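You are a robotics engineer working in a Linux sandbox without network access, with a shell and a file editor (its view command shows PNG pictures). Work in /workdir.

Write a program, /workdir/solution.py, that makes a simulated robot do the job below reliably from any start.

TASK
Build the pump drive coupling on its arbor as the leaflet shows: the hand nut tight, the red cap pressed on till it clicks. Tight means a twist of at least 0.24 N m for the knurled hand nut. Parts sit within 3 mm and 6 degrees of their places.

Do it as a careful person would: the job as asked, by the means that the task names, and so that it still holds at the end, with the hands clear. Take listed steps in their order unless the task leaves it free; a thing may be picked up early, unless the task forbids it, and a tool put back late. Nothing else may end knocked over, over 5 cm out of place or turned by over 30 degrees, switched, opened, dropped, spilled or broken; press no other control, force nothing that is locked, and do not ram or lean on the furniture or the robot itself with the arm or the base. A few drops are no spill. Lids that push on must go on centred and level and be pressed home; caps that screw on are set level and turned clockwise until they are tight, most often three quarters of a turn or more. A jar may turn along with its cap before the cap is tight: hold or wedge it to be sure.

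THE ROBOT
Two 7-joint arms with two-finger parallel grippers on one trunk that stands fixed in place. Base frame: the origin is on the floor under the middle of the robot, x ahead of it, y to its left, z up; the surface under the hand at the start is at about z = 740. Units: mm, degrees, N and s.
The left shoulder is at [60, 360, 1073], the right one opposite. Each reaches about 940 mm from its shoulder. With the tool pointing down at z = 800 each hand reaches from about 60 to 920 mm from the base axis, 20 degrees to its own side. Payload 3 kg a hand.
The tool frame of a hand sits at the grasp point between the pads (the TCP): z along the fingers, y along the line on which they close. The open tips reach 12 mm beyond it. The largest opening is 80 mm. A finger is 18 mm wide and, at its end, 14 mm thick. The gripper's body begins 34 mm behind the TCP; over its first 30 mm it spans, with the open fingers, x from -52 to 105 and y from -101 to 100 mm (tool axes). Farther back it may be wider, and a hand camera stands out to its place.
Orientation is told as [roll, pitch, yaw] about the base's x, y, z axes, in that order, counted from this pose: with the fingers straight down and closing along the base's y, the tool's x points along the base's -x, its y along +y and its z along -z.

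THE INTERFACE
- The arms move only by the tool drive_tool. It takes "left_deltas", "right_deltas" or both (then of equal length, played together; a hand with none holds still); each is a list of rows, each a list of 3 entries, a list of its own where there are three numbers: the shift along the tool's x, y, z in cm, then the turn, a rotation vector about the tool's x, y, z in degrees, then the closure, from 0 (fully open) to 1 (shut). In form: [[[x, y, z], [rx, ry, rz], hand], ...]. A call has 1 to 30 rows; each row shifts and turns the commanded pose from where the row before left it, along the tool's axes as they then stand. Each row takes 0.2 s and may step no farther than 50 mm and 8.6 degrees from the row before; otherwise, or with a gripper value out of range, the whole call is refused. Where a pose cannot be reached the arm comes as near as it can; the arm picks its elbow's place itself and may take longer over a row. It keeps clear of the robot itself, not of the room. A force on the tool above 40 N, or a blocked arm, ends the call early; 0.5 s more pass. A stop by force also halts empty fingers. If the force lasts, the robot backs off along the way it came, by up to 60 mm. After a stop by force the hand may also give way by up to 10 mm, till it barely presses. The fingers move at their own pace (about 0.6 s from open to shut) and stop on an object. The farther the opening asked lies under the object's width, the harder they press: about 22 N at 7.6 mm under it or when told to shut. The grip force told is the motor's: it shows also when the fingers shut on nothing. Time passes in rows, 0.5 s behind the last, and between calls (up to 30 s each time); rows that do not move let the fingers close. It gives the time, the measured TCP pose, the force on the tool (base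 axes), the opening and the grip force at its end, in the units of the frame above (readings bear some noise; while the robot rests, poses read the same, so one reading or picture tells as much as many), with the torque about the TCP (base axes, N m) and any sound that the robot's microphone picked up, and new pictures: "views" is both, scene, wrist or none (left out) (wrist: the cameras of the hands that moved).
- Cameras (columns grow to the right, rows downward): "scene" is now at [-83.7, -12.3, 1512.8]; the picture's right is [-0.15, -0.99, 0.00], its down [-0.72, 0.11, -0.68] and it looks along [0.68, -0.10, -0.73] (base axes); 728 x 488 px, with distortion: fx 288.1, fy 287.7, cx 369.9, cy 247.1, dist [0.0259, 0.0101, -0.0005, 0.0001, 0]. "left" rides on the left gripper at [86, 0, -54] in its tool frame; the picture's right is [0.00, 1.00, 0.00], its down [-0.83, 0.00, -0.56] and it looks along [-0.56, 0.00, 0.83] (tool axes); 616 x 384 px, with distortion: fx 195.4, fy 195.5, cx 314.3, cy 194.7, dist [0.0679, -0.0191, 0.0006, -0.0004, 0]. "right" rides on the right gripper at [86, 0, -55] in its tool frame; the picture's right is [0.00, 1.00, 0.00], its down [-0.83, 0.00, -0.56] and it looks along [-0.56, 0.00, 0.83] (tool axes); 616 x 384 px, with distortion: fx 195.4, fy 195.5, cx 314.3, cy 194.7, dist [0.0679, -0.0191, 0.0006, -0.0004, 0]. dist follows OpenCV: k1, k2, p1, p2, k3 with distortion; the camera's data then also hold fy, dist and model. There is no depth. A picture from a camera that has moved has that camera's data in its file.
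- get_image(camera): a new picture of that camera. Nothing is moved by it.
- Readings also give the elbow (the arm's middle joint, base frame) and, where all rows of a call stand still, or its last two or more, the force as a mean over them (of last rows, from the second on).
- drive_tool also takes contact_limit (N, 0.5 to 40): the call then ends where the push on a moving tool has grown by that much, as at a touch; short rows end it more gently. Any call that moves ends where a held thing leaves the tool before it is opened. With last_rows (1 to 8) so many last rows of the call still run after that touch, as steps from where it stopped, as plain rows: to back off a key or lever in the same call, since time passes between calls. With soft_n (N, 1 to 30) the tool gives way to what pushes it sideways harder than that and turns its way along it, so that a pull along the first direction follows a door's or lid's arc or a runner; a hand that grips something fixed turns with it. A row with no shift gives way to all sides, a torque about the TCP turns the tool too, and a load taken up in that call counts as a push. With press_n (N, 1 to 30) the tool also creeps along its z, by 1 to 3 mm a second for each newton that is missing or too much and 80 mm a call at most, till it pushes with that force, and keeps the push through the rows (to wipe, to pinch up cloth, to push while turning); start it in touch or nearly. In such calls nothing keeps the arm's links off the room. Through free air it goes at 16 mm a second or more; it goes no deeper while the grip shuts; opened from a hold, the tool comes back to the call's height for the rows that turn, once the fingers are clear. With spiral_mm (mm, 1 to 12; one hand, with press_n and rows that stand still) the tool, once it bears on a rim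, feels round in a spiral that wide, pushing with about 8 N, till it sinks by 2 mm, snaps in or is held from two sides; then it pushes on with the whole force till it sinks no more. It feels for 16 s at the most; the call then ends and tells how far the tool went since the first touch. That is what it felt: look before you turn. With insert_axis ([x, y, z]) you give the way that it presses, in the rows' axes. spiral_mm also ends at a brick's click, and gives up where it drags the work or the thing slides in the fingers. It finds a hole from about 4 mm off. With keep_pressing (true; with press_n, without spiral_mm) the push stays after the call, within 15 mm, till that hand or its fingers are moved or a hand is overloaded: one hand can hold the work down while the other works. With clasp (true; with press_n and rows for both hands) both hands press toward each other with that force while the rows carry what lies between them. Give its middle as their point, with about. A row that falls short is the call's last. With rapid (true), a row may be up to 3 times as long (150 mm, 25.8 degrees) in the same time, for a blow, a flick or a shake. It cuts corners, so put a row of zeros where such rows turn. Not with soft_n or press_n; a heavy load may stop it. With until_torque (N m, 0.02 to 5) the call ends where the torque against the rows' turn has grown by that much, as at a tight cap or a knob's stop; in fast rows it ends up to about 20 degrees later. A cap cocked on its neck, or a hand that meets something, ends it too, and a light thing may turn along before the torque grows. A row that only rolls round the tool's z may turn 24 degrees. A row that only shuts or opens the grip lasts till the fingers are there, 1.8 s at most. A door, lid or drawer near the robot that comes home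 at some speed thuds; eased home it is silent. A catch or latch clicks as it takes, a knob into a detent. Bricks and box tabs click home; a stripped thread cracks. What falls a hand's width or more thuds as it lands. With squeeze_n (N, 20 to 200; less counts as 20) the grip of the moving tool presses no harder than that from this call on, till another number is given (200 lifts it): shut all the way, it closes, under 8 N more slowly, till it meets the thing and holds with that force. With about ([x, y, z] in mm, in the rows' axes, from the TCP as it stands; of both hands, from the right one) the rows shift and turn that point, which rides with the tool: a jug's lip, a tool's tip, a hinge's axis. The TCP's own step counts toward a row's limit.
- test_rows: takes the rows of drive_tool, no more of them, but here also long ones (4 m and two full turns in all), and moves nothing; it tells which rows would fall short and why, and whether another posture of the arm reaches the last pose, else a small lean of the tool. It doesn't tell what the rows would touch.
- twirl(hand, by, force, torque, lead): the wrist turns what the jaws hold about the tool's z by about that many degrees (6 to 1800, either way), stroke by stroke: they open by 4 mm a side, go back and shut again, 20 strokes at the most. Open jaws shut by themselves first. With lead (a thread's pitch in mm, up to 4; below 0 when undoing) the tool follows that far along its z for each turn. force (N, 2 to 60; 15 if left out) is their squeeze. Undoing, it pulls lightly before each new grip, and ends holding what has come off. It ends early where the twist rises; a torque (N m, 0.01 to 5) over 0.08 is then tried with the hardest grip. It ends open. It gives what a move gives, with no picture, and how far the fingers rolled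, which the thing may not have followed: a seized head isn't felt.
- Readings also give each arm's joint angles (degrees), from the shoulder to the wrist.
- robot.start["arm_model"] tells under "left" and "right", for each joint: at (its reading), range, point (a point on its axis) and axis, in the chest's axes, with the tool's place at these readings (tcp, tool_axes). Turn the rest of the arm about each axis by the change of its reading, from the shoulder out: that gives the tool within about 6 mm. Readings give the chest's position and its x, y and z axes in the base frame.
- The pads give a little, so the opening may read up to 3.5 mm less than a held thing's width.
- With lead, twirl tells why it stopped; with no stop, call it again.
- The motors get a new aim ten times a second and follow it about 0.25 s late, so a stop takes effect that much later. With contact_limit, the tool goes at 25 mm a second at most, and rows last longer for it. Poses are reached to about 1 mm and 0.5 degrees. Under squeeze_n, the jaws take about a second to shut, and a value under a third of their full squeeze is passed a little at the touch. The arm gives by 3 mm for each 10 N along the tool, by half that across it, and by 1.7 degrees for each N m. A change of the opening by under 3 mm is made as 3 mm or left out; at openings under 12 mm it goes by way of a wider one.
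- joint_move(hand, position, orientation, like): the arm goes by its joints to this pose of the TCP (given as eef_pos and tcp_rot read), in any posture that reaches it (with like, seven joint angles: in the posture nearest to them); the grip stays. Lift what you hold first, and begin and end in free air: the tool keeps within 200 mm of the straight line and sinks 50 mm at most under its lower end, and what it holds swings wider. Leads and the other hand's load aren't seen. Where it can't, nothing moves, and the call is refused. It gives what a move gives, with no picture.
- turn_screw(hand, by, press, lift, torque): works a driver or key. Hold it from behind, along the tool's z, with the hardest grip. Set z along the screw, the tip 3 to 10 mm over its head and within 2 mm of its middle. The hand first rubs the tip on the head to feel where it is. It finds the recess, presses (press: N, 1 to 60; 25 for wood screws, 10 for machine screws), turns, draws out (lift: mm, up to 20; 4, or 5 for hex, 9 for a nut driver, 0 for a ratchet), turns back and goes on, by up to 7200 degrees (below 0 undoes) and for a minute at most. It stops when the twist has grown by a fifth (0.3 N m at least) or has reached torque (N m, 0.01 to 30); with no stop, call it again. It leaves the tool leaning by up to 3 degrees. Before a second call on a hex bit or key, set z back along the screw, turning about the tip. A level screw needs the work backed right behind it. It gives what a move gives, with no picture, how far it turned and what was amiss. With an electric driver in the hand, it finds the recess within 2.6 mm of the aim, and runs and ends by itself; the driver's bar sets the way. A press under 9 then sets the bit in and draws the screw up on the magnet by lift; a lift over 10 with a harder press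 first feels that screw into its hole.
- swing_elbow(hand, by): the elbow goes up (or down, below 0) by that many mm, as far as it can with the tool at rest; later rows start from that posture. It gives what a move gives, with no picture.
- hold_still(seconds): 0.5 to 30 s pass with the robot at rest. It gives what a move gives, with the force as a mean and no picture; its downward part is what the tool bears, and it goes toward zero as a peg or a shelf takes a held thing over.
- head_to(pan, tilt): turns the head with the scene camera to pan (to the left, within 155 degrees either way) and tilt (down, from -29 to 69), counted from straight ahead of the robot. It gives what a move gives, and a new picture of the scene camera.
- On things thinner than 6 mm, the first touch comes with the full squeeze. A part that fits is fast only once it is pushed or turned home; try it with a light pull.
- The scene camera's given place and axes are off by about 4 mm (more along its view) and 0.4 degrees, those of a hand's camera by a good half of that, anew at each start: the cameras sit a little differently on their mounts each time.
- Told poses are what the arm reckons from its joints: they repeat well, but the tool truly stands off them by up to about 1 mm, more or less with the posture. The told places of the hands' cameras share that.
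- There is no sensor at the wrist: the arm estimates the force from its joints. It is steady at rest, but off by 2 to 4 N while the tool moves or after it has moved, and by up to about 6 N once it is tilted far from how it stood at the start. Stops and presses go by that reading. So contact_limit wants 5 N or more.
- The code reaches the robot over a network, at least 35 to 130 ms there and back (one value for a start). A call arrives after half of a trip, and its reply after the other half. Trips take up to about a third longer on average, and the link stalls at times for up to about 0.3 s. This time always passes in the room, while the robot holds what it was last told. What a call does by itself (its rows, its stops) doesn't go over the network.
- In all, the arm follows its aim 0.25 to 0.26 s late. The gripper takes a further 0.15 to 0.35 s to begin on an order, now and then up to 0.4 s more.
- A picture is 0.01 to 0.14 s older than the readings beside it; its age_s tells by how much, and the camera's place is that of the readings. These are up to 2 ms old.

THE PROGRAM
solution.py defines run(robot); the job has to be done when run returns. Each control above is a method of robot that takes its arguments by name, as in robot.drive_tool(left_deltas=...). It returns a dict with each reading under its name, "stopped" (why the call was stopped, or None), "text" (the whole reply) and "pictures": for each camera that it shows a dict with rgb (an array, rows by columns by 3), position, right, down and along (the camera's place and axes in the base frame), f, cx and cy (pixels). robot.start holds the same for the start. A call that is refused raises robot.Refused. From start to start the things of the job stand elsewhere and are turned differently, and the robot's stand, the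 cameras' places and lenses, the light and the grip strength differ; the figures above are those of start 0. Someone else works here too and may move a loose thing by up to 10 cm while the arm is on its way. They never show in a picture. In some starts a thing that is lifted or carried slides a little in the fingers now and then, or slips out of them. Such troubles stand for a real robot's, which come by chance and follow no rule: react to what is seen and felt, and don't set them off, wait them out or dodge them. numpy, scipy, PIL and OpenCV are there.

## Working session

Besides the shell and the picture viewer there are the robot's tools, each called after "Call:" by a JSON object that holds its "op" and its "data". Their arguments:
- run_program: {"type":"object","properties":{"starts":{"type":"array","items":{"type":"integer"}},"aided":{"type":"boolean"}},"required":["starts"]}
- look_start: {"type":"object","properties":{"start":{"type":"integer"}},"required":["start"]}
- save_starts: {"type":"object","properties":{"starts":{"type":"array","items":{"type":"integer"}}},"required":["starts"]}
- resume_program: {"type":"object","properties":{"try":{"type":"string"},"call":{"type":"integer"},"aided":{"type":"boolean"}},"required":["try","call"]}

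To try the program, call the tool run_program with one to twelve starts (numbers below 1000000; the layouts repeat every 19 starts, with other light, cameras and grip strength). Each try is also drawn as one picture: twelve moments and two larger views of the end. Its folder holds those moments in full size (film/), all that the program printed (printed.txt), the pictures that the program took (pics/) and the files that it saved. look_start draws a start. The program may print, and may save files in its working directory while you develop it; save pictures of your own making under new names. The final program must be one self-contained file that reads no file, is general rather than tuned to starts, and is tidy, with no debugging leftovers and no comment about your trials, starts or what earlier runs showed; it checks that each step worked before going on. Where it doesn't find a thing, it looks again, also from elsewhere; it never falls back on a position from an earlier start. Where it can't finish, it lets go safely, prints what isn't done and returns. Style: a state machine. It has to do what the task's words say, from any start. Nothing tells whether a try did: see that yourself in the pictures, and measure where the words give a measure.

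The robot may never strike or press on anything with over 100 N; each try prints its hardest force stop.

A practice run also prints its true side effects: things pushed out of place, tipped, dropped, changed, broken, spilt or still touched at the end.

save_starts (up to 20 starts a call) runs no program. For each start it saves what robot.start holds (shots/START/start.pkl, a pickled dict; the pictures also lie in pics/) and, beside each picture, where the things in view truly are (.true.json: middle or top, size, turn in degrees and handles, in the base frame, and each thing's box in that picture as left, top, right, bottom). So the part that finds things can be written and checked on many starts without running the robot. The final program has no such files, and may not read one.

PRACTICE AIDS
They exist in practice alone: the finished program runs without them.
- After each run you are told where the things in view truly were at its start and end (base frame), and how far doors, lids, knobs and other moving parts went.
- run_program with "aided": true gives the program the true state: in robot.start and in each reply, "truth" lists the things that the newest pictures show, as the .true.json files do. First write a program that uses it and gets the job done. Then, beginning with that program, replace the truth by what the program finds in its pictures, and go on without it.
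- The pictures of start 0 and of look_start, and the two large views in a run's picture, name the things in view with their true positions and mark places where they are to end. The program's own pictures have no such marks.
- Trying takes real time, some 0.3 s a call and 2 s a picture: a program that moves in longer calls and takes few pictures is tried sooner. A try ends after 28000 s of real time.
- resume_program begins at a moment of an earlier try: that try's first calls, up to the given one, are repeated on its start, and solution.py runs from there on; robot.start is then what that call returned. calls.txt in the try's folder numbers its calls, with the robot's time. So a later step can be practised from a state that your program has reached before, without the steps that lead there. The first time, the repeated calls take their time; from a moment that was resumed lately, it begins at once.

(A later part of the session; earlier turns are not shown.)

View /tmp/endm.png

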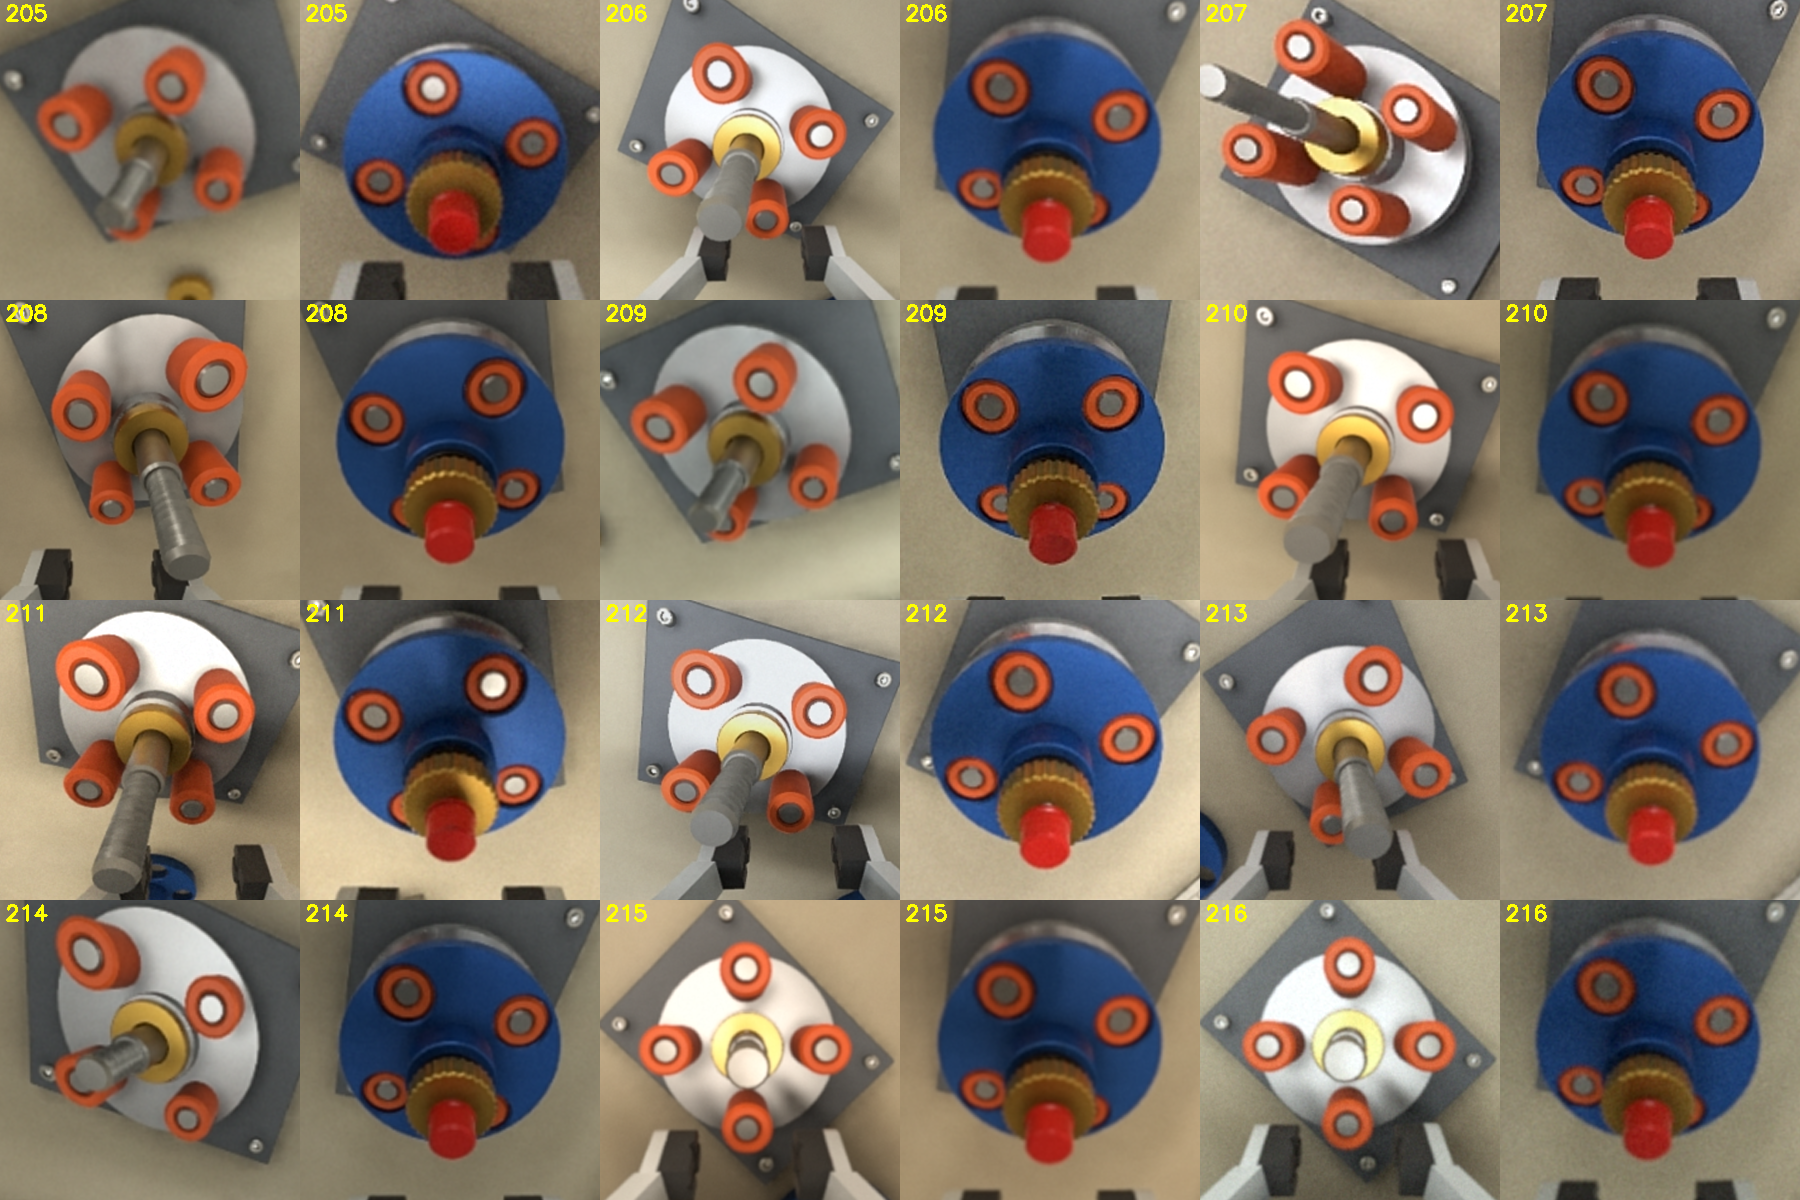

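Call:
{"op": "run_program", "data": {"starts": [217,218,219,220,221,222,223,224,225,226,227,228]}}

```text
start 217: the program ran to its end; ended at 890 s after 370 calls; force stops 0; side effects: none; picture: runs/066_start217/film.png
truly, at the start (base frame, mm): drive pin middle [892.0, 210.0, 762.0], turned 112.0 degrees; coupling bush middle [781.0, -26.0, 757.0], turned -125.0 degrees; drive pin middle [674.0, 110.0, 762.0], turned -8.0 degrees; coupling bush middle [725.0, -18.0, 757.0], turned 39.0 degrees; drive pin middle [516.0, 276.0, 762.0], turned -106.0 degrees; coupling bush middle [494.0, -100.0, 757.0], turned 15.0 degrees; drive pin middle [628.0, 92.0, 762.0], turned -161.0 degrees; coupling bush middle [688.0, -462.0, 757.0], turned 98.0 degrees; square-bore drive hub middle [488.0, 144.0, 753.0], turned 108.0 degrees; spacer collar middle [539.0, -23.0, 745.0], turned 11.0 degrees; pump-side hub middle [694.0, -284.0, 756.0], turned 29.0 degrees; thrust washer middle [487.0, -377.0, 754.0], turned -53.0 degrees; knurled hand nut middle [512.0, -218.0, 748.0], turned -158.0 degrees; thread guard cap middle [592.0, 87.0, 747.0], turned 140.0 degrees; washer stand middle [487.0, -377.0, 746.0], turned -53.0 degrees; pin rack middle [725.0, 190.0, 750.0], turned -90.0 degrees
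truly, at the end (base frame, mm): drive pin middle [609.0, -39.0, 788.0], turned 101.0 degrees; coupling bush middle [609.0, -39.0, 793.0], turned -139.0 degrees; coupling bush middle [610.0, -91.0, 793.0], turned 79.0 degrees; drive pin middle [609.0, -91.0, 788.0], turned -169.0 degrees; coupling bush middle [662.0, -91.0, 793.0], turned -63.0 degrees; drive pin middle [661.0, -39.0, 788.0], turned 99.0 degrees; coupling bush middle [661.0, -39.0, 793.0], turned 119.0 degrees; square-bore drive hub middle [635.0, -65.0, 777.0], turned 0.0 degrees; pump-side hub middle [635.0, -65.0, 816.0], turned 91.0 degrees; thrust washer middle [636.0, -65.0, 834.0], turned 11.0 degrees; knurled hand nut middle [635.0, -65.0, 844.0], turned 162.0 degrees; thread guard cap middle [635.0, -65.0, 863.0], turned 134.0 degrees
The coupling is built.

start 218: the program ran to its end; ended at 903 s after 382 calls; force stops 0; side effects: none; picture: runs/066_start218/film.png
truly, at the start (base frame, mm): drive pin middle [635.0, 257.0, 762.0], turned -137.0 degrees; coupling bush middle [770.0, -58.0, 757.0], turned -99.0 degrees; drive pin middle [645.0, 210.0, 762.0], turned -146.0 degrees; coupling bush middle [647.0, -369.0, 757.0], turned 47.0 degrees; drive pin middle [773.0, 111.0, 762.0], turned 70.0 degrees; coupling bush middle [857.0, -340.0, 757.0], turned 39.0 degrees; drive pin middle [730.0, 118.0, 762.0], turned 138.0 degrees; coupling bush middle [575.0, -291.0, 757.0], turned -18.0 degrees; square-bore drive hub middle [549.0, 430.0, 753.0], turned 69.0 degrees; spacer collar middle [488.0, 125.0, 745.0], turned -130.0 degrees; pump-side hub middle [465.0, -83.0, 756.0], turned -135.0 degrees; thrust washer middle [675.0, -261.0, 754.0], turned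 -116.0 degrees; knurled hand nut middle [824.0, -173.0, 748.0], turned -64.0 degrees; thread guard cap middle [807.0, 382.0, 747.0], turned 99.0 degrees; washer stand middle [675.0, -261.0, 746.0], turned -116.0 degrees; pin rack middle [725.0, 340.0, 750.0], turned -90.0 degrees
truly, at the end (base frame, mm): drive pin middle [661.0, 111.0, 788.0], turned -47.0 degrees; coupling bush middle [661.0, 111.0, 793.0], turned 117.0 degrees; coupling bush middle [609.0, 111.0, 793.0], turned 156.0 degrees; drive pin middle [609.0, 111.0, 788.0], turned -159.0 degrees; coupling bush middle [609.0, 59.0, 793.0], turned 98.0 degrees; drive pin middle [609.0, 59.0, 788.0], turned 127.0 degrees; coupling bush middle [662.0, 59.0, 793.0], turned -97.0 degrees; square-bore drive hub middle [635.0, 85.0, 777.0], turned 0.0 degrees; pump-side hub middle [635.0, 85.0, 816.0], turned -89.0 degrees; thrust washer middle [636.0, 85.0, 834.0], turned 9.0 degrees; knurled hand nut middle [635.0, 85.0, 844.0], turned -74.0 degrees; thread guard cap middle [635.0, 85.0, 863.0], turned 79.0 degrees
The coupling is built.

start 219: the program ran to its end; ended at 942 s after 384 calls; force stops 0; side effects: none; picture: runs/066_start219/film.png
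truly, at the start (base frame, mm): drive pin middle [584.0, 212.0, 762.0], turned 166.0 degrees; coupling bush middle [544.0, -479.0, 757.0], turned -148.0 degrees; drive pin middle [460.0, 114.0, 762.0], turned 124.0 degrees; coupling bush middle [765.0, -174.0, 757.0], turned -26.0 degrees; drive pin middle [768.0, -44.0, 762.0], turned -138.0 degrees; coupling bush middle [760.0, -410.0, 757.0], turned 132.0 degrees; drive pin middle [608.0, 61.0, 762.0], turned 136.0 degrees; coupling bush middle [735.0, -467.0, 757.0], turned 122.0 degrees; square-bore drive hub middle [471.0, -72.0, 753.0], turned -95.0 degrees; spacer collar middle [538.0, 191.0, 745.0], turned -89.0 degrees; pump-side hub middle [678.0, -283.0, 756.0], turned -162.0 degrees; thrust washer middle [610.0, -447.0, 754.0], turned -91.0 degrees; knurled hand nut middle [565.0, -254.0, 748.0], turned 36.0 degrees; thread guard cap middle [498.0, 274.0, 747.0], turned -100.0 degrees; pin rack middle [725.0, 140.0, 750.0], turned -90.0 degrees; washer stand middle [610.0, -447.0, 746.0], turned -91.0 degrees
truly, at the end (base frame, mm): drive pin middle [609.0, -89.0, 788.0], turned 16.0 degrees; coupling bush middle [661.0, -89.0, 793.0], turned -148.0 degrees; drive pin middle [662.0, -141.0, 788.0], turned 3.0 degrees; coupling bush middle [609.0, -142.0, 793.0], turned 149.0 degrees; coupling bush middle [609.0, -89.0, 793.0], turned 148.0 degrees; drive pin middle [661.0, -89.0, 788.0], turned 67.0 degrees; coupling bush middle [662.0, -141.0, 793.0], turned 41.0 degrees; square-bore drive hub middle [635.0, -115.0, 777.0], turned -90.0 degrees; pump-side hub middle [635.0, -115.0, 816.0], turned -179.0 degrees; thrust washer middle [635.0, -114.0, 834.0], turned 13.0 degrees; knurled hand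 nut middle [635.0, -115.0, 844.0], turned -7.0 degrees; thread guard cap middle [635.0, -115.0, 863.0], turned 167.0 degrees
The coupling is built.

start 220: the program ran to its end; ended at 868 s after 356 calls; force stops 0; side effects: none; picture: runs/066_start220/film.png
truly, at the start (base frame, mm): drive pin middle [704.0, -29.0, 762.0], turned 41.0 degrees; coupling bush middle [769.0, -357.0, 757.0], turned 140.0 degrees; drive pin middle [470.0, 168.0, 762.0], turned 115.0 degrees; coupling bush middle [488.0, -398.0, 757.0], turned -65.0 degrees; drive pin middle [479.0, 120.0, 762.0], turned 13.0 degrees; coupling bush middle [548.0, -100.0, 757.0], turned -122.0 degrees; drive pin middle [743.0, -39.0, 762.0], turned -3.0 degrees; coupling bush middle [634.0, -130.0, 757.0], turned -106.0 degrees; square-bore drive hub middle [612.0, 173.0, 753.0], turned -67.0 degrees; spacer collar middle [536.0, 298.0, 745.0], turned -18.0 degrees; pump-side hub middle [701.0, -240.0, 756.0], turned 91.0 degrees; thrust washer middle [600.0, -324.0, 754.0], turned -89.0 degrees; knurled hand nut middle [706.0, -382.0, 748.0], turned 7.0 degrees; thread guard cap middle [447.0, -50.0, 747.0], turned -125.0 degrees; pin rack middle [725.0, 240.0, 750.0], turned -90.0 degrees; washer stand middle [600.0, -324.0, 746.0], turned -89.0 degrees
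truly, at the end (base frame, mm): drive pin middle [609.0, -41.0, 788.0], turned 101.0 degrees; coupling bush middle [609.0, -41.0, 793.0], turned -75.0 degrees; drive pin middle [661.0, -41.0, 788.0], turned -13.0 degrees; coupling bush middle [661.0, -41.0, 793.0], turned -136.0 degrees; drive pin middle [661.0, 11.0, 788.0], turned 112.0 degrees; coupling bush middle [661.0, 11.0, 793.0], turned -113.0 degrees; drive pin middle [609.0, 11.0, 788.0], turned -43.0 degrees; coupling bush middle [609.0, 11.0, 793.0], turned -88.0 degrees; square-bore drive hub middle [635.0, -15.0, 777.0], turned -90.0 degrees; spacer collar middle [635.0, -15.0, 795.0], turned -89.0 degrees; pump-side hub middle [635.0, -15.0, 816.0], turned 90.0 degrees; knurled hand nut middle [635.0, -15.0, 844.0], turned -47.0 degrees; thread guard cap middle [635.0, -15.0, 863.0], turned -127.0 degrees
The coupling is built.

start 221: the program ran to its end; ended at 887 s after 376 calls; force stops 0; side effects: none; picture: runs/066_start221/film.png
truly, at the start (base frame, mm): drive pin middle [530.0, 138.0, 762.0], turned 31.0 degrees; coupling bush middle [769.0, 13.0, 757.0], turned -113.0 degrees; drive pin middle [663.0, 320.0, 762.0], turned 141.0 degrees; coupling bush middle [706.0, -284.0, 757.0], turned 126.0 degrees; drive pin middle [669.0, -104.0, 762.0], turned -137.0 degrees; coupling bush middle [883.0, -339.0, 757.0], turned -160.0 degrees; drive pin middle [770.0, 335.0, 762.0], turned -8.0 degrees; coupling bush middle [781.0, -288.0, 757.0], turned -108.0 degrees; square-bore drive hub middle [466.0, 15.0, 753.0], turned 65.0 degrees; spacer collar middle [840.0, 254.0, 745.0], turned 27.0 degrees; pump-side hub middle [602.0, -198.0, 756.0], turned 31.0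 degrees; thrust washer middle [506.0, -327.0, 754.0], turned -68.0 degrees; knurled hand nut middle [735.0, -152.0, 748.0], turned -122.0 degrees; thread guard cap middle [648.0, 149.0, 747.0], turned 102.0 degrees; washer stand middle [506.0, -327.0, 746.0], turned -68.0 degrees; pin rack middle [725.0, 240.0, 750.0], turned -90.0 degrees
truly, at the end (base frame, mm): drive pin middle [661.0, 11.0, 788.0], turned 131.0 degrees; coupling bush middle [609.0, -42.0, 793.0], turned -78.0 degrees; drive pin middle [609.0, -42.0, 788.0], turned 61.0 degrees; coupling bush middle [661.0, -41.0, 793.0], turned 64.0 degrees; coupling bush middle [608.0, 11.0, 793.0], turned 136.0 degrees; drive pin middle [609.0, 11.0, 788.0], turned -89.0 degrees; coupling bush middle [661.0, 11.0, 793.0], turned 161.0 degrees; square-bore drive hub middle [635.0, -15.0, 777.0], turned 90.0 degrees; pump-side hub middle [635.0, -15.0, 816.0], turned -179.0 degrees; thrust washer middle [635.0, -15.0, 834.0], turned 15.0 degrees; knurled hand nut middle [635.0, -15.0, 844.0], turned -103.0 degrees; thread guard cap middle [635.0, -15.0, 863.0], turned 66.0 degrees
The coupling is built.

start 222: the program ran to its end; ended at 1105 s after 455 calls; force stops 0; side effects: none; picture: runs/066_start222/film.png
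truly, at the start (base frame, mm): drive pin middle [604.0, 165.0, 762.0], turned -94.0 degrees; coupling bush middle [652.0, -508.0, 757.0], turned 112.0 degrees; drive pin middle [724.0, 254.0, 762.0], turned -11.0 degrees; coupling bush middle [836.0, -330.0, 757.0], turned -161.0 degrees; drive pin middle [703.0, 51.0, 762.0], turned 105.0 degrees; coupling bush middle [663.0, -424.0, 757.0], turned 119.0 degrees; drive pin middle [944.0, 265.0, 762.0], turned 176.0 degrees; coupling bush middle [856.0, -451.0, 757.0], turned -130.0 degrees; square-bore drive hub middle [521.0, 38.0, 753.0], turned 163.0 degrees; spacer collar middle [686.0, 386.0, 745.0], turned 132.0 degrees; pump-side hub middle [740.0, -214.0, 756.0], turned -129.0 degrees; thrust washer middle [498.0, -351.0, 754.0], turned -74.0 degrees; knurled hand nut middle [798.0, -49.0, 748.0], turned 24.0 degrees; thread guard cap middle [847.0, 76.0, 747.0], turned 50.0 degrees; washer stand middle [498.0, -351.0, 746.0], turned -74.0 degrees
truly, at the end (base frame, mm): drive pin middle [710.0, -92.0, 788.0], turned 32.0 degrees; coupling bush middle [712.0, -39.0, 793.0], turned 145.0 degrees; drive pin middle [660.0, -38.0, 788.0], turned 138.0 degrees; coupling bush middle [659.0, -38.0, 793.0], turned -165.0 degrees; drive pin middle [712.0, -40.0, 788.0], turned -86.0 degrees; coupling bush middle [710.0, -92.0, 793.0], turned 52.0 degrees; drive pin middle [658.0, -90.0, 788.0], turned -60.0 degrees; coupling bush middle [658.0, -91.0, 793.0], turned -60.0 degrees; square-bore drive hub middle [685.0, -65.0, 777.0], turned 178.0 degrees; pump-side hub middle [685.0, -65.0, 816.0], turned -92.0 degrees; knurled hand nut middle [685.0, -65.0, 844.0], turned -117.0 degrees; thread guard cap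 middle [685.0, -65.0, 863.0], turned 82.0 degrees
The nut has slipped out of the fingers; looking for it.
The coupling is built.

start 223: the program ran to its end; ended at 812 s after 348 calls; force stops 0; side effects: none; picture: runs/066_start223/film.png
truly, at the start (base frame, mm): drive pin middle [598.0, 249.0, 762.0], turned 0.0 degrees; coupling bush middle [604.0, -311.0, 757.0], turned -33.0 degrees; drive pin middle [557.0, 193.0, 762.0], turned 49.0 degrees; coupling bush middle [749.0, -92.0, 757.0], turned 58.0 degrees; drive pin middle [764.0, 25.0, 762.0], turned -1.0 degrees; coupling bush middle [703.0, -422.0, 757.0], turned 88.0 degrees; drive pin middle [500.0, 372.0, 762.0], turned 55.0 degrees; coupling bush middle [681.0, -230.0, 757.0], turned -159.0 degrees; square-bore drive hub middle [824.0, 344.0, 753.0], turned -101.0 degrees; spacer collar middle [449.0, 206.0, 745.0], turned -87.0 degrees; pump-side hub middle [778.0, -309.0, 756.0], turned -5.0 degrees; thrust washer middle [597.0, -176.0, 754.0], turned -98.0 degrees; knurled hand nut middle [524.0, 22.0, 748.0], turned -84.0 degrees; thread guard cap middle [777.0, 78.0, 747.0], turned 91.0 degrees; inlet dust cap middle [565.0, 610.0, 748.0], turned -90.0 degrees; washer stand middle [597.0, -176.0, 746.0], turned -98.0 degrees
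truly, at the end (base frame, mm): drive pin middle [609.0, 9.0, 788.0], turned -92.0 degrees; coupling bush middle [662.0, 9.0, 793.0], turned -114.0 degrees; coupling bush middle [609.0, 9.0, 793.0], turned 119.0 degrees; drive pin middle [609.0, 61.0, 788.0], turned -20.0 degrees; coupling bush middle [661.0, 62.0, 793.0], turned 110.0 degrees; drive pin middle [661.0, 61.0, 788.0], turned 125.0 degrees; coupling bush middle [609.0, 61.0, 793.0], turned -98.0 degrees; square-bore drive hub middle [635.0, 35.0, 777.0], turned 180.0 degrees; pump-side hub middle [635.0, 35.0, 816.0], turned 1.0 degrees; thrust washer middle [636.0, 35.0, 834.0], turned -15.0 degrees; knurled hand nut middle [635.0, 35.0, 844.0], turned 147.0 degrees; thread guard cap middle [635.0, 35.0, 863.0], turned 36.0 degrees
The coupling is built.

start 224: the program ran to its end; ended at 865 s after 371 calls; force stops 0; side effects: none; picture: runs/066_start224/film.png
truly, at the start (base frame, mm): drive pin middle [792.0, 210.0, 762.0], turned 116.0 degrees; coupling bush middle [946.0, -374.0, 757.0], turned 55.0 degrees; drive pin middle [599.0, 58.0, 762.0], turned 175.0 degrees; coupling bush middle [772.0, -88.0, 757.0], turned -95.0 degrees; drive pin middle [658.0, 36.0, 762.0], turned 34.0 degrees; coupling bush middle [782.0, -398.0, 757.0], turned 39.0 degrees; drive pin middle [621.0, 210.0, 762.0], turned 173.0 degrees; coupling bush middle [633.0, -304.0, 757.0], turned -100.0 degrees; square-bore drive hub middle [430.0, 45.0, 753.0], turned -76.0 degrees; spacer collar middle [427.0, 156.0, 745.0], turned -160.0 degrees; pump-side hub middle [487.0, -281.0, 756.0], turned -149.0 degrees; thrust washer middle [578.0, -458.0, 754.0], turned -85.0 degrees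; knurled hand nut middle [760.0, -160.0, 748.0], turned -105.0 degrees; thread guard cap middle [783.0, 139.0, 747.0], turned -88.0 degrees; pin rack middle [725.0, 140.0, 750.0], turned -90.0 degrees; inlet dust cap middle [565.0, 460.0, 748.0], turned -90.0 degrees
truly, at the end (base frame, mm): drive pin middle [609.0, -89.0, 788.0], turned 76.0 degrees; coupling bush middle [610.0, -142.0, 793.0], turned 120.0 degrees; drive pin middle [661.0, -89.0, 788.0], turned 94.0 degrees; coupling bush middle [609.0, -90.0, 793.0], turned -119.0 degrees; drive pin middle [661.0, -141.0, 788.0], turned -125.0 degrees; coupling bush middle [662.0, -140.0, 793.0], turned -89.0 degrees; coupling bush middle [661.0, -89.0, 793.0], turned -120.0 degrees; square-bore drive hub middle [635.0, -115.0, 777.0], turned -89.0 degrees; pump-side hub middle [635.0, -115.0, 816.0], turned -89.0 degrees; thrust washer middle [635.0, -114.0, 834.0], turned 10.0 degrees; knurled hand nut middle [635.0, -115.0, 844.0], turned -129.0 degrees; thread guard cap middle [635.0, -115.0, 863.0], turned -66.0 degrees
The coupling is built.

start 225: the program did not end by itself; ended at 317 s after 130 calls; force stops 0; side effects: none; picture: runs/066_start225/film.png
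truly, at the start (base frame, mm): drive pin middle [723.0, 279.0, 762.0], turned -76.0 degrees; coupling bush middle [756.0, -73.0, 757.0], turned 10.0 degrees; drive pin middle [542.0, 52.0, 762.0], turned -79.0 degrees; coupling bush middle [655.0, -90.0, 757.0], turned -90.0 degrees; drive pin middle [792.0, 38.0, 762.0], turned 155.0 degrees; coupling bush middle [759.0, -293.0, 757.0], turned 180.0 degrees; drive pin middle [597.0, 378.0, 762.0], turned -100.0 degrees; coupling bush middle [820.0, -138.0, 757.0], turned -127.0 degrees; square-bore drive hub middle [634.0, 275.0, 753.0], turned 92.0 degrees; spacer collar middle [503.0, 398.0, 745.0], turned 159.0 degrees; pump-side hub middle [555.0, -107.0, 756.0], turned -118.0 degrees; thrust washer middle [674.0, -199.0, 754.0], turned -103.0 degrees; knurled hand nut middle [755.0, -213.0, 748.0], turned 140.0 degrees; thread guard cap middle [837.0, 338.0, 747.0], turned -104.0 degrees; washer stand middle [674.0, -199.0, 746.0], turned -103.0 degrees
truly, at the end (base frame, mm): drive pin middle [723.0, 279.0, 762.0], turned -76.0 degrees; coupling bush middle [756.0, -73.0, 757.0], turned 10.0 degrees; drive pin middle [542.0, 52.0, 762.0], turned -79.0 degrees; coupling bush middle [655.0, -90.0, 757.0], turned -90.0 degrees; drive pin middle [792.0, 38.0, 762.0], turned 155.0 degrees; coupling bush middle [759.0, -293.0, 757.0], turned 180.0 degrees; drive pin middle [597.0, 378.0, 762.0], turned -100.0 degrees; coupling bush middle [820.0, -138.0, 757.0], turned -127.0 degrees; square-bore drive hub middle [654.0, 211.0, 758.0], turned 92.0 degrees; spacer collar middle [503.0, 398.0, 745.0], turned 159.0 degrees; pump-side hub middle [555.0, -107.0, 756.0], turned -118.0 degrees; thrust washer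 middle [674.0, -199.0, 754.0], turned -103.0 degrees; knurled hand nut middle [755.0, -213.0, 748.0], turned 140.0 degrees; thread guard cap middle [837.0, 338.0, 747.0], turned -104.0 degrees; pin rack middle [775.0, 340.0, 750.0], turned -90.0 degrees; coupling leaflet middle [979.0, 85.0, 873.0], turned -90.0 degrees
The drive hub has slipped out of the fingers; looking for it.
The drive hub could not be taken where it was seen; looking again.

start 226: the program ran to its end; ended at 851 s after 353 calls; force stops 0; side effects: none; picture: runs/066_start226/film.png
truly, at the start (base frame, mm): drive pin middle [638.0, 253.0, 762.0], turned 82.0 degrees; coupling bush middle [685.0, -204.0, 757.0], turned -152.0 degrees; drive pin middle [720.0, -44.0, 762.0], turned 178.0 degrees; coupling bush middle [777.0, -193.0, 757.0], turned -64.0 degrees; drive pin middle [763.0, 58.0, 762.0], turned 113.0 degrees; coupling bush middle [456.0, 131.0, 757.0], turned 170.0 degrees; drive pin middle [752.0, 125.0, 762.0], turned 115.0 degrees; coupling bush middle [764.0, -353.0, 757.0], turned 166.0 degrees; square-bore drive hub middle [377.0, 244.0, 753.0], turned 165.0 degrees; spacer collar middle [798.0, 336.0, 745.0], turned -65.0 degrees; pump-side hub middle [617.0, -72.0, 756.0], turned 11.0 degrees; thrust washer middle [536.0, -204.0, 754.0], turned -123.0 degrees; knurled hand nut middle [834.0, -306.0, 748.0], turned -22.0 degrees; thread guard cap middle [767.0, 181.0, 747.0], turned -9.0 degrees; washer stand middle [536.0, -204.0, 746.0], turned -123.0 degrees; pin rack middle [725.0, 340.0, 750.0], turned -90.0 degrees
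truly, at the end (base frame, mm): coupling bush middle [660.0, 111.0, 793.0], turned 67.0 degrees; drive pin middle [609.0, 111.0, 788.0], turned 168.0 degrees; coupling bush middle [609.0, 58.0, 793.0], turned -13.0 degrees; drive pin middle [609.0, 59.0, 788.0], turned 112.0 degrees; coupling bush middle [661.0, 59.0, 793.0], turned -170.0 degrees; drive pin middle [661.0, 112.0, 788.0], turned -86.0 degrees; coupling bush middle [608.0, 111.0, 793.0], turned -150.0 degrees; square-bore drive hub middle [635.0, 85.0, 777.0], turned 91.0 degrees; pump-side hub middle [635.0, 85.0, 816.0], turned 90.0 degrees; thrust washer middle [635.0, 86.0, 834.0], turned -169.0 degrees; knurled hand nut middle [635.0, 85.0, 844.0], turned -76.0 degrees; thread guard cap middle [635.0, 85.0, 863.0], turned -58.0 degrees
The coupling is built.

start 227: the program ran to its end; ended at 913 s after 381 calls; force stops 0; side effects: none; picture: runs/066_start227/film.png
truly, at the start (base frame, mm): drive pin middle [770.0, 67.0, 762.0], turned 137.0 degrees; coupling bush middle [696.0, -172.0, 757.0], turned 147.0 degrees; drive pin middle [505.0, 301.0, 762.0], turned -44.0 degrees; coupling bush middle [761.0, -360.0, 757.0], turned -108.0 degrees; drive pin middle [728.0, 237.0, 762.0], turned 58.0 degrees; coupling bush middle [762.0, 27.0, 757.0], turned -179.0 degrees; drive pin middle [632.0, -103.0, 762.0], turned -107.0 degrees; coupling bush middle [887.0, -396.0, 757.0], turned 5.0 degrees; square-bore drive hub middle [888.0, 323.0, 753.0], turned 85.0 degrees; spacer collar middle [660.0, 318.0, 745.0], turned 88.0 degrees; pump-side hub middle [420.0, -174.0, 756.0], turned -118.0 degrees; thrust washer middle [668.0, -283.0, 754.0], turned -121.0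 degrees; knurled hand nut middle [539.0, -205.0, 748.0], turned -96.0 degrees; thread guard cap middle [717.0, 327.0, 747.0], turned -114.0 degrees; pin rack middle [775.0, 240.0, 750.0], turned -90.0 degrees; washer stand middle [668.0, -283.0, 746.0], turned -121.0 degrees
truly, at the end (base frame, mm): drive pin middle [659.0, 12.0, 788.0], turned 57.0 degrees; coupling bush middle [711.0, -40.0, 793.0], turned 29.0 degrees; drive pin middle [712.0, 11.0, 788.0], turned 67.0 degrees; coupling bush middle [711.0, 12.0, 793.0], turned -127.0 degrees; drive pin middle [659.0, -41.0, 788.0], turned -63.0 degrees; coupling bush middle [659.0, -41.0, 793.0], turned -154.0 degrees; coupling bush middle [659.0, 11.0, 793.0], turned -49.0 degrees; square-bore drive hub middle [685.0, -15.0, 777.0], turned 90.0 degrees; pump-side hub middle [685.0, -15.0, 816.0], turned -89.0 degrees; thrust washer middle [685.0, -15.0, 834.0], turned -16.0 degrees; knurled hand nut middle [685.0, -15.0, 844.0], turned -137.0 degrees; thread guard cap middle [685.0, -15.0, 863.0], turned -146.0 degrees
The coupling is built.

start 228: the program ran to its end; ended at 1059 s after 441 calls; force stops 0; side effects: none; picture: runs/066_start228/film.png
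truly, at the start (base frame, mm): drive pin middle [761.0, -117.0, 762.0], turned -132.0 degrees; coupling bush middle [554.0, -218.0, 757.0], turned 105.0 degrees; drive pin middle [662.0, 15.0, 762.0], turned -90.0 degrees; coupling bush middle [749.0, -57.0, 757.0], turned 65.0 degrees; drive pin middle [627.0, 174.0, 762.0], turned -58.0 degrees; coupling bush middle [827.0, -422.0, 757.0], turned -90.0 degrees; drive pin middle [464.0, -89.0, 762.0], turned -160.0 degrees; coupling bush middle [486.0, -396.0, 757.0], turned -148.0 degrees; square-bore drive hub middle [557.0, 62.0, 753.0], turned 66.0 degrees; spacer collar middle [639.0, 235.0, 745.0], turned 168.0 degrees; pump-side hub middle [682.0, -440.0, 756.0], turned -179.0 degrees; thrust washer middle [642.0, -346.0, 754.0], turned -85.0 degrees; knurled hand nut middle [660.0, -275.0, 748.0], turned 8.0 degrees; thread guard cap middle [786.0, 229.0, 747.0], turned -105.0 degrees; washer stand middle [642.0, -346.0, 746.0], turned -85.0 degrees; pin rack middle [725.0, 140.0, 750.0], turned -90.0 degrees
truly, at the end (base frame, mm): drive pin middle [609.0, -141.0, 788.0], turned -73.0 degrees; coupling bush middle [661.0, -141.0, 793.0], turned -4.0 degrees; coupling bush middle [609.0, -89.0, 793.0], turned -165.0 degrees; drive pin middle [609.0, -89.0, 788.0], turned 149.0 degrees; coupling bush middle [609.0, -141.0, 793.0], turned 1.0 degrees; drive pin middle [661.0, -89.0, 788.0], turned 150.0 degrees; coupling bush middle [661.0, -89.0, 793.0], turned -156.0 degrees; square-bore drive hub middle [635.0, -115.0, 777.0], turned -1.0 degrees; pump-side hub middle [635.0, -115.0, 816.0], turned -180.0 degrees; thrust washer middle [635.0, -115.0, 834.0], turned 9.0 degrees; knurled hand nut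 middle [635.0, -115.0, 844.0], turned -48.0 degrees; thread guard cap middle [635.0, -115.0, 863.0], turned -152.0 degrees
The bush has slipped out of the fingers; looking for it.
The coupling is built.
```

View /workdir/runs/066_start225/film.png

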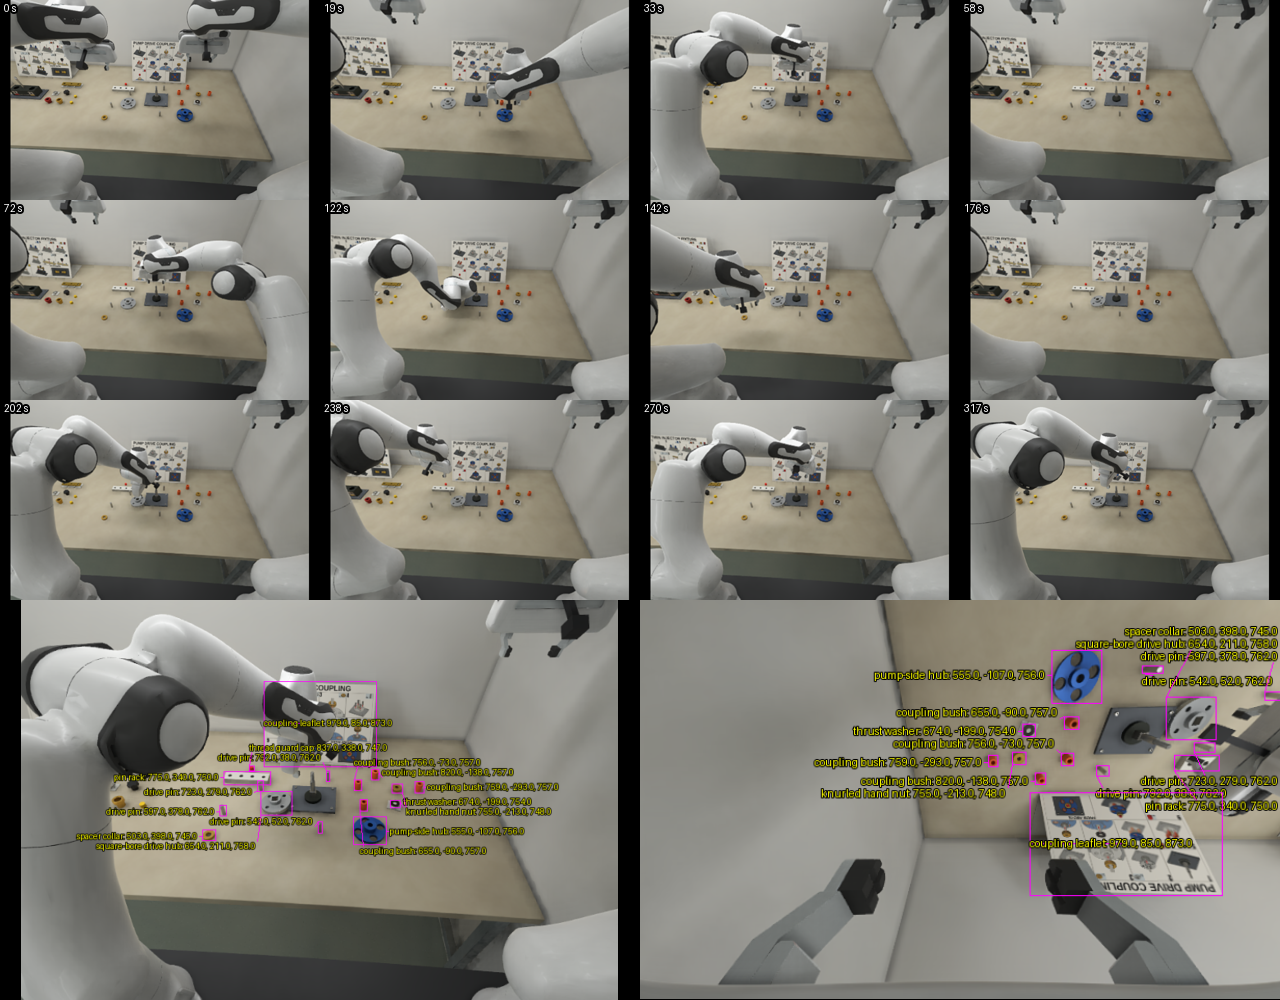

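```bash
cd /workdir; ls -la --time-style=full-iso runs/066_start225 | cut -c20-; cat runs/066_start225/printed.txt; tail -88 runs/066_start225/calls.txt | awk '{printf "%s %s %s | ", $1,$2,substr($4,1,4)}'; echo; ls -la --time-style=full-iso runs/066_start225/pics | tail -5 | cut -c20-; ls -ld --time-style=full-iso runs/066*/printed.txt | cut -c30-; nproc; free -g
```

```text
t agent    4096 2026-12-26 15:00:09.735859726 +0000 .
t agent   12288 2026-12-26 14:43:26.111959393 +0000 ..
t agent    2786 1970-01-01 00:00:00.000000000 +0000 calls.txt
t agent    4096 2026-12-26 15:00:09.711497940 +0000 film
t agent 1296263 1970-01-01 00:00:00.000000000 +0000 film.png
t agent    4096 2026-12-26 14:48:58.102689617 +0000 pics
t agent     129 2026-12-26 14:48:11.275524591 +0000 printed.txt
t agent   93450 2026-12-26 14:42:41.059841072 +0000 solution.py
The drive hub has slipped out of the fingers; looking for it.
The drive hub could not be taken where it was seen; looking again.
43 123.5 driv | 44 123.6 test | 45 126.4 driv | 46 127.6 driv | 47 133.0 driv | 48 133.1 get_ | 49 136.1 driv | 50 136.1 get_ | 51 139.0 driv | 52 139.1 get_ | 53 141.9 driv | 54 142.0 get_ | 55 145.4 driv | 56 149.3 driv | 57 149.4 get_ | 58 152.2 driv | 59 152.3 get_ | 60 155.1 driv | 61 155.2 get_ | 62 158.1 driv | 63 158.2 get_ | 64 176.0 driv | 65 176.2 test | 66 182.8 driv | 67 184.4 driv | 68 184.5 get_ | 69 184.6 test | 70 190.2 driv | 71 190.3 get_ | 72 190.4 test | 73 196.1 driv | 74 196.1 get_ | 75 196.3 test | 76 201.9 driv | 77 202.0 get_ | 78 213.0 test | 79 219.6 driv | 80 221.2 driv | 81 221.3 get_ | 82 224.4 driv | 83 224.5 get_ | 84 226.9 driv | 85 229.1 driv | 86 230.3 driv | 87 234.7 driv | 88 234.8 get_ | 89 237.7 driv | 90 237.8 get_ | 91 240.6 driv | 92 240.7 get_ | 93 243.5 driv | 94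 243.6 get_ | 95 247.5 driv | 96 250.9 driv | 97 251.0 get_ | 98 253.9 driv | 99 254.0 get_ | 100 256.9 driv | 101 256.9 get_ | 102 259.8 driv | 103 259.8 get_ | 104 263.7 driv | 105 263.8 test | 106 270.4 driv | 107 272.2 driv | 108 272.3 get_ | 109 272.4 test | 110 278.1 driv | 111 278.1 get_ | 112 278.3 test | 113 283.9 driv | 114 284.0 get_ | 115 284.2 test | 116 289.8 driv | 117 289.9 get_ | 118 290.0 test | 119 296.7 driv | 120 300.3 driv | 121 300.4 get_ | 122 300.5 test | 123 305.3 driv | 124 305.4 get_ | 125 305.6 test | 126 311.2 driv | 127 311.3 get_ | 128 311.4 test | 129 316.4 driv | 130 316.5 get_ | 
agent 343315 1970-01-01 00:00:00.000000000 +0000 151_left.png
agent    276 1970-01-01 00:00:00.000000000 +0000 154_left.json
agent 340101 1970-01-01 00:00:00.000000000 +0000 154_left.png
agent    273 1970-01-01 00:00:00.000000000 +0000 157_left.json
agent 352033 1970-01-01 00:00:00.000000000 +0000 157_left.png
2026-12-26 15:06:47.943483167 +0000 runs/066_start217/printed.txt
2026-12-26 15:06:08.299484638 +0000 runs/066_start218/printed.txt
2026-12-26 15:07:06.375482484 +0000 runs/066_start219/printed.txt
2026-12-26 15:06:43.939483316 +0000 runs/066_start220/printed.txt
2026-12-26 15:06:06.683484698 +0000 runs/066_start221/printed.txt
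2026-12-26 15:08:49.071478674 +0000 runs/066_start222/printed.txt
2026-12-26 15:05:42.515485594 +0000 runs/066_start223/printed.txt
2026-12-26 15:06:53.963482944 +0000 runs/066_start224/printed.txt
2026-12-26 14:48:11.275524591 +0000 runs/066_start225/printed.txt
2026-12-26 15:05:35.891485840 +0000 runs/066_start226/printed.txt
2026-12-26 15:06:50.867483059 +0000 runs/066_start227/printed.txt
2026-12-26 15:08:24.867479572 +0000 runs/066_start228/printed.txt
2
               total        used        free      shared  buff/cache   available
Mem:               3           0           3           0           0           3
Swap:              0           0           0
```

```bash
cd /workdir; cat dev/rep.py | head -60; echo ....; cat dev/r155.py | head -40
```

```text
import sys,glob,re
for d in sorted(glob.glob('/workdir/runs/'+sys.argv[1]+'*'),key=lambda d:int(d.split('start')[1])):
    try: L=open(d+'/log.txt').read().split('\n')
    except: continue
    out=[]; st=''; 
    for l in L:
        if l.startswith('STATE'):
            p=l.split(); st=' '.join(p[2:-1])
            if p[1] not in('find_arbor','calibrate','take_stock','choose','approach','grip','carry','align','insert','release','inspect','screw','tighten','press_cap','finish'): out.append(p[1].upper()+':'+st)
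        elif 'DROP' in l: out.append(l.strip())
        elif 'TILTED' in l:
            t=eval(l.split('TILTED')[1]); out.append(f"tilted {t['name']} {t['centre']} {t['tilt']}")
        elif l.startswith('  spiral'): out.append(f'sp:{st}>{l.split()[1]}')
        elif l.startswith('  inhand'):
            v=[float(x) for x in re.findall(r'-?\d+\.?\d*',l)]
            if abs(v[0])>4.5 or abs(v[2])>3 or abs(v[3])>2.5 or v[4]<.5 or (len(v)>8 and max(map(abs,v[6:9]))>3.5): out.append(f'[{st} '+re.sub(r' +',' ',l[9:])+']')
        elif l.startswith('  nut'): out.append('nut '+l.split()[1])
        elif 'passed its limit' in l or 'blocked' in l or 'crack' in l or 'short' in l and 'TEST' not in l: out.append('!!'+st+l[:90])
        elif l.startswith('  inspect'):
            v=[float(x) for x in re.findall(r'-?\d+\.?\d*',l)]
            if abs(v[2])>1.8 or v[4]<.5: out.append(f'[insp {st} z{v[2]} s{v[4]} n{v[5]}]')
        elif l.startswith('  close'):
            v=[float(x) for x in re.findall(r'-?\d+\.?\d*',l)]
            if v[4]<.5: out.append(f'[close {st} s{v[4]} n{v[5]}]')
    print(d.split('/')[-1],'|',' '.join(out),'|',open(d+'/printed.txt').read().strip()[-150:])
....
from se import *
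import json
from PIL import Image
d='../runs/048_start155'
C=np.array([[0,1,0],[-.83,0,-.56],[-.56,0,.83]]).T; C=Rotation.from_matrix(C).as_matrix()
mount={'left':np.zeros(6),'right':np.zeros(6)}; white={}
def V(n,width=80):
    f=glob.glob(d+'/pics/%03d_*.json'%n)[0]; h=f[:-5].split('_')[-1]; D=json.load(open(f)); D['rgb']=np.array(Image.open(f[:-4]+'png').convert('RGB'))
    R=np.array([D['right'],D['down'],D['along']]).T; T=Rotation.from_matrix(R@C.T).as_matrix()
    v=View(D,Pose(np.array(D['position'])-T@np.array([86,0,-54.5]),T),width,mount[h],white.get(h)); white[h]=v.white; v.h=h; return v
ns=sorted(int(os.path.basename(f)[:3]) for f in glob.glob(d+'/pics/*.json'))[3:]
first=[V(n) for n in ns[:14]]
arb={}
for vs in (first[8:11],first[11:14]):
    fit=fit_model(vs,ARBOR.solids,upright(685,-65,740),[10,10,.7,0,0,3],reaches=(9,7,5,3,2,1.5,1.5),mount_slack=[3,3,3,.3,.3,.3])
    mount[vs[0].h]=fit.mount; arb[vs[0].h]=fit.pose
def world(h):
    a=arb[h]; W=[Thing(ARBOR,a,margin=1),Thing(DRIVE_HUB,a.raised(24)),Thing(COLLAR,a.raised(50))]
    for hole in HOLES: W+=[Thing(PIN,a*Pose([*hole,26])),Thing(BUSH,a*Pose([*hole,36]))]
    return W+[Thing(PUMP_HUB,a.raised(60)),Thing(WASHER,a.raised(92))]
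if __name__=='__main__':
    print(mount,[a.p for a in arb.values()])
    vs=[V(n) for n in (506,509,512,515)]; W=world('right'); pm=PaintMap(vs,'brass',W)
    rests=[turned(NUT,range(0,180,15) if lean==90 else [0],lean) for lean in NUT.leans]
    x,y=453,-3
    for fit in find(vs,NUT,free_spots((x-30,x+30,y-30,y+30),3,W,True),rests,W,4,True): print(NUT.middle(fit.pose),fit.pose.R[:,2],fit.support,fit.count)
    ims=[]
    for yaw in (43,223):
        best=max((examine(vs,NUT,NUT.resting(90,yaw).shifted([x+a,y+b,740]),W) for a in (-3,0,3) for b in (-3,0,3)),key=lambda f:f.support)
        print(yaw,NUT.middle(best.pose),best.pose.R[:,2],best.support,best.count,best.merit,[ (round(f.support,2),f.count) for f in [examine([v],NUT,best.pose,W) for v in vs]])
        ims.append(np.hstack([over(v,[(NUT.solids,best.pose)],380,v.project(NUT.middle(best.pose)),30,W) for v in vs]))
    row=[]
    for v in vs:
        g=(v.paint('brass')*255).astype(np.uint8); v.rgb=np.dstack([g,g,g]).astype(np.float32); row.append(over(v,[],380,v.project(NUT.middle(best.pose)),30))
    cv2.imwrite('/tmp/a.png',np.vstack(ims+[np.hstack(row)])[...,::-1])
```

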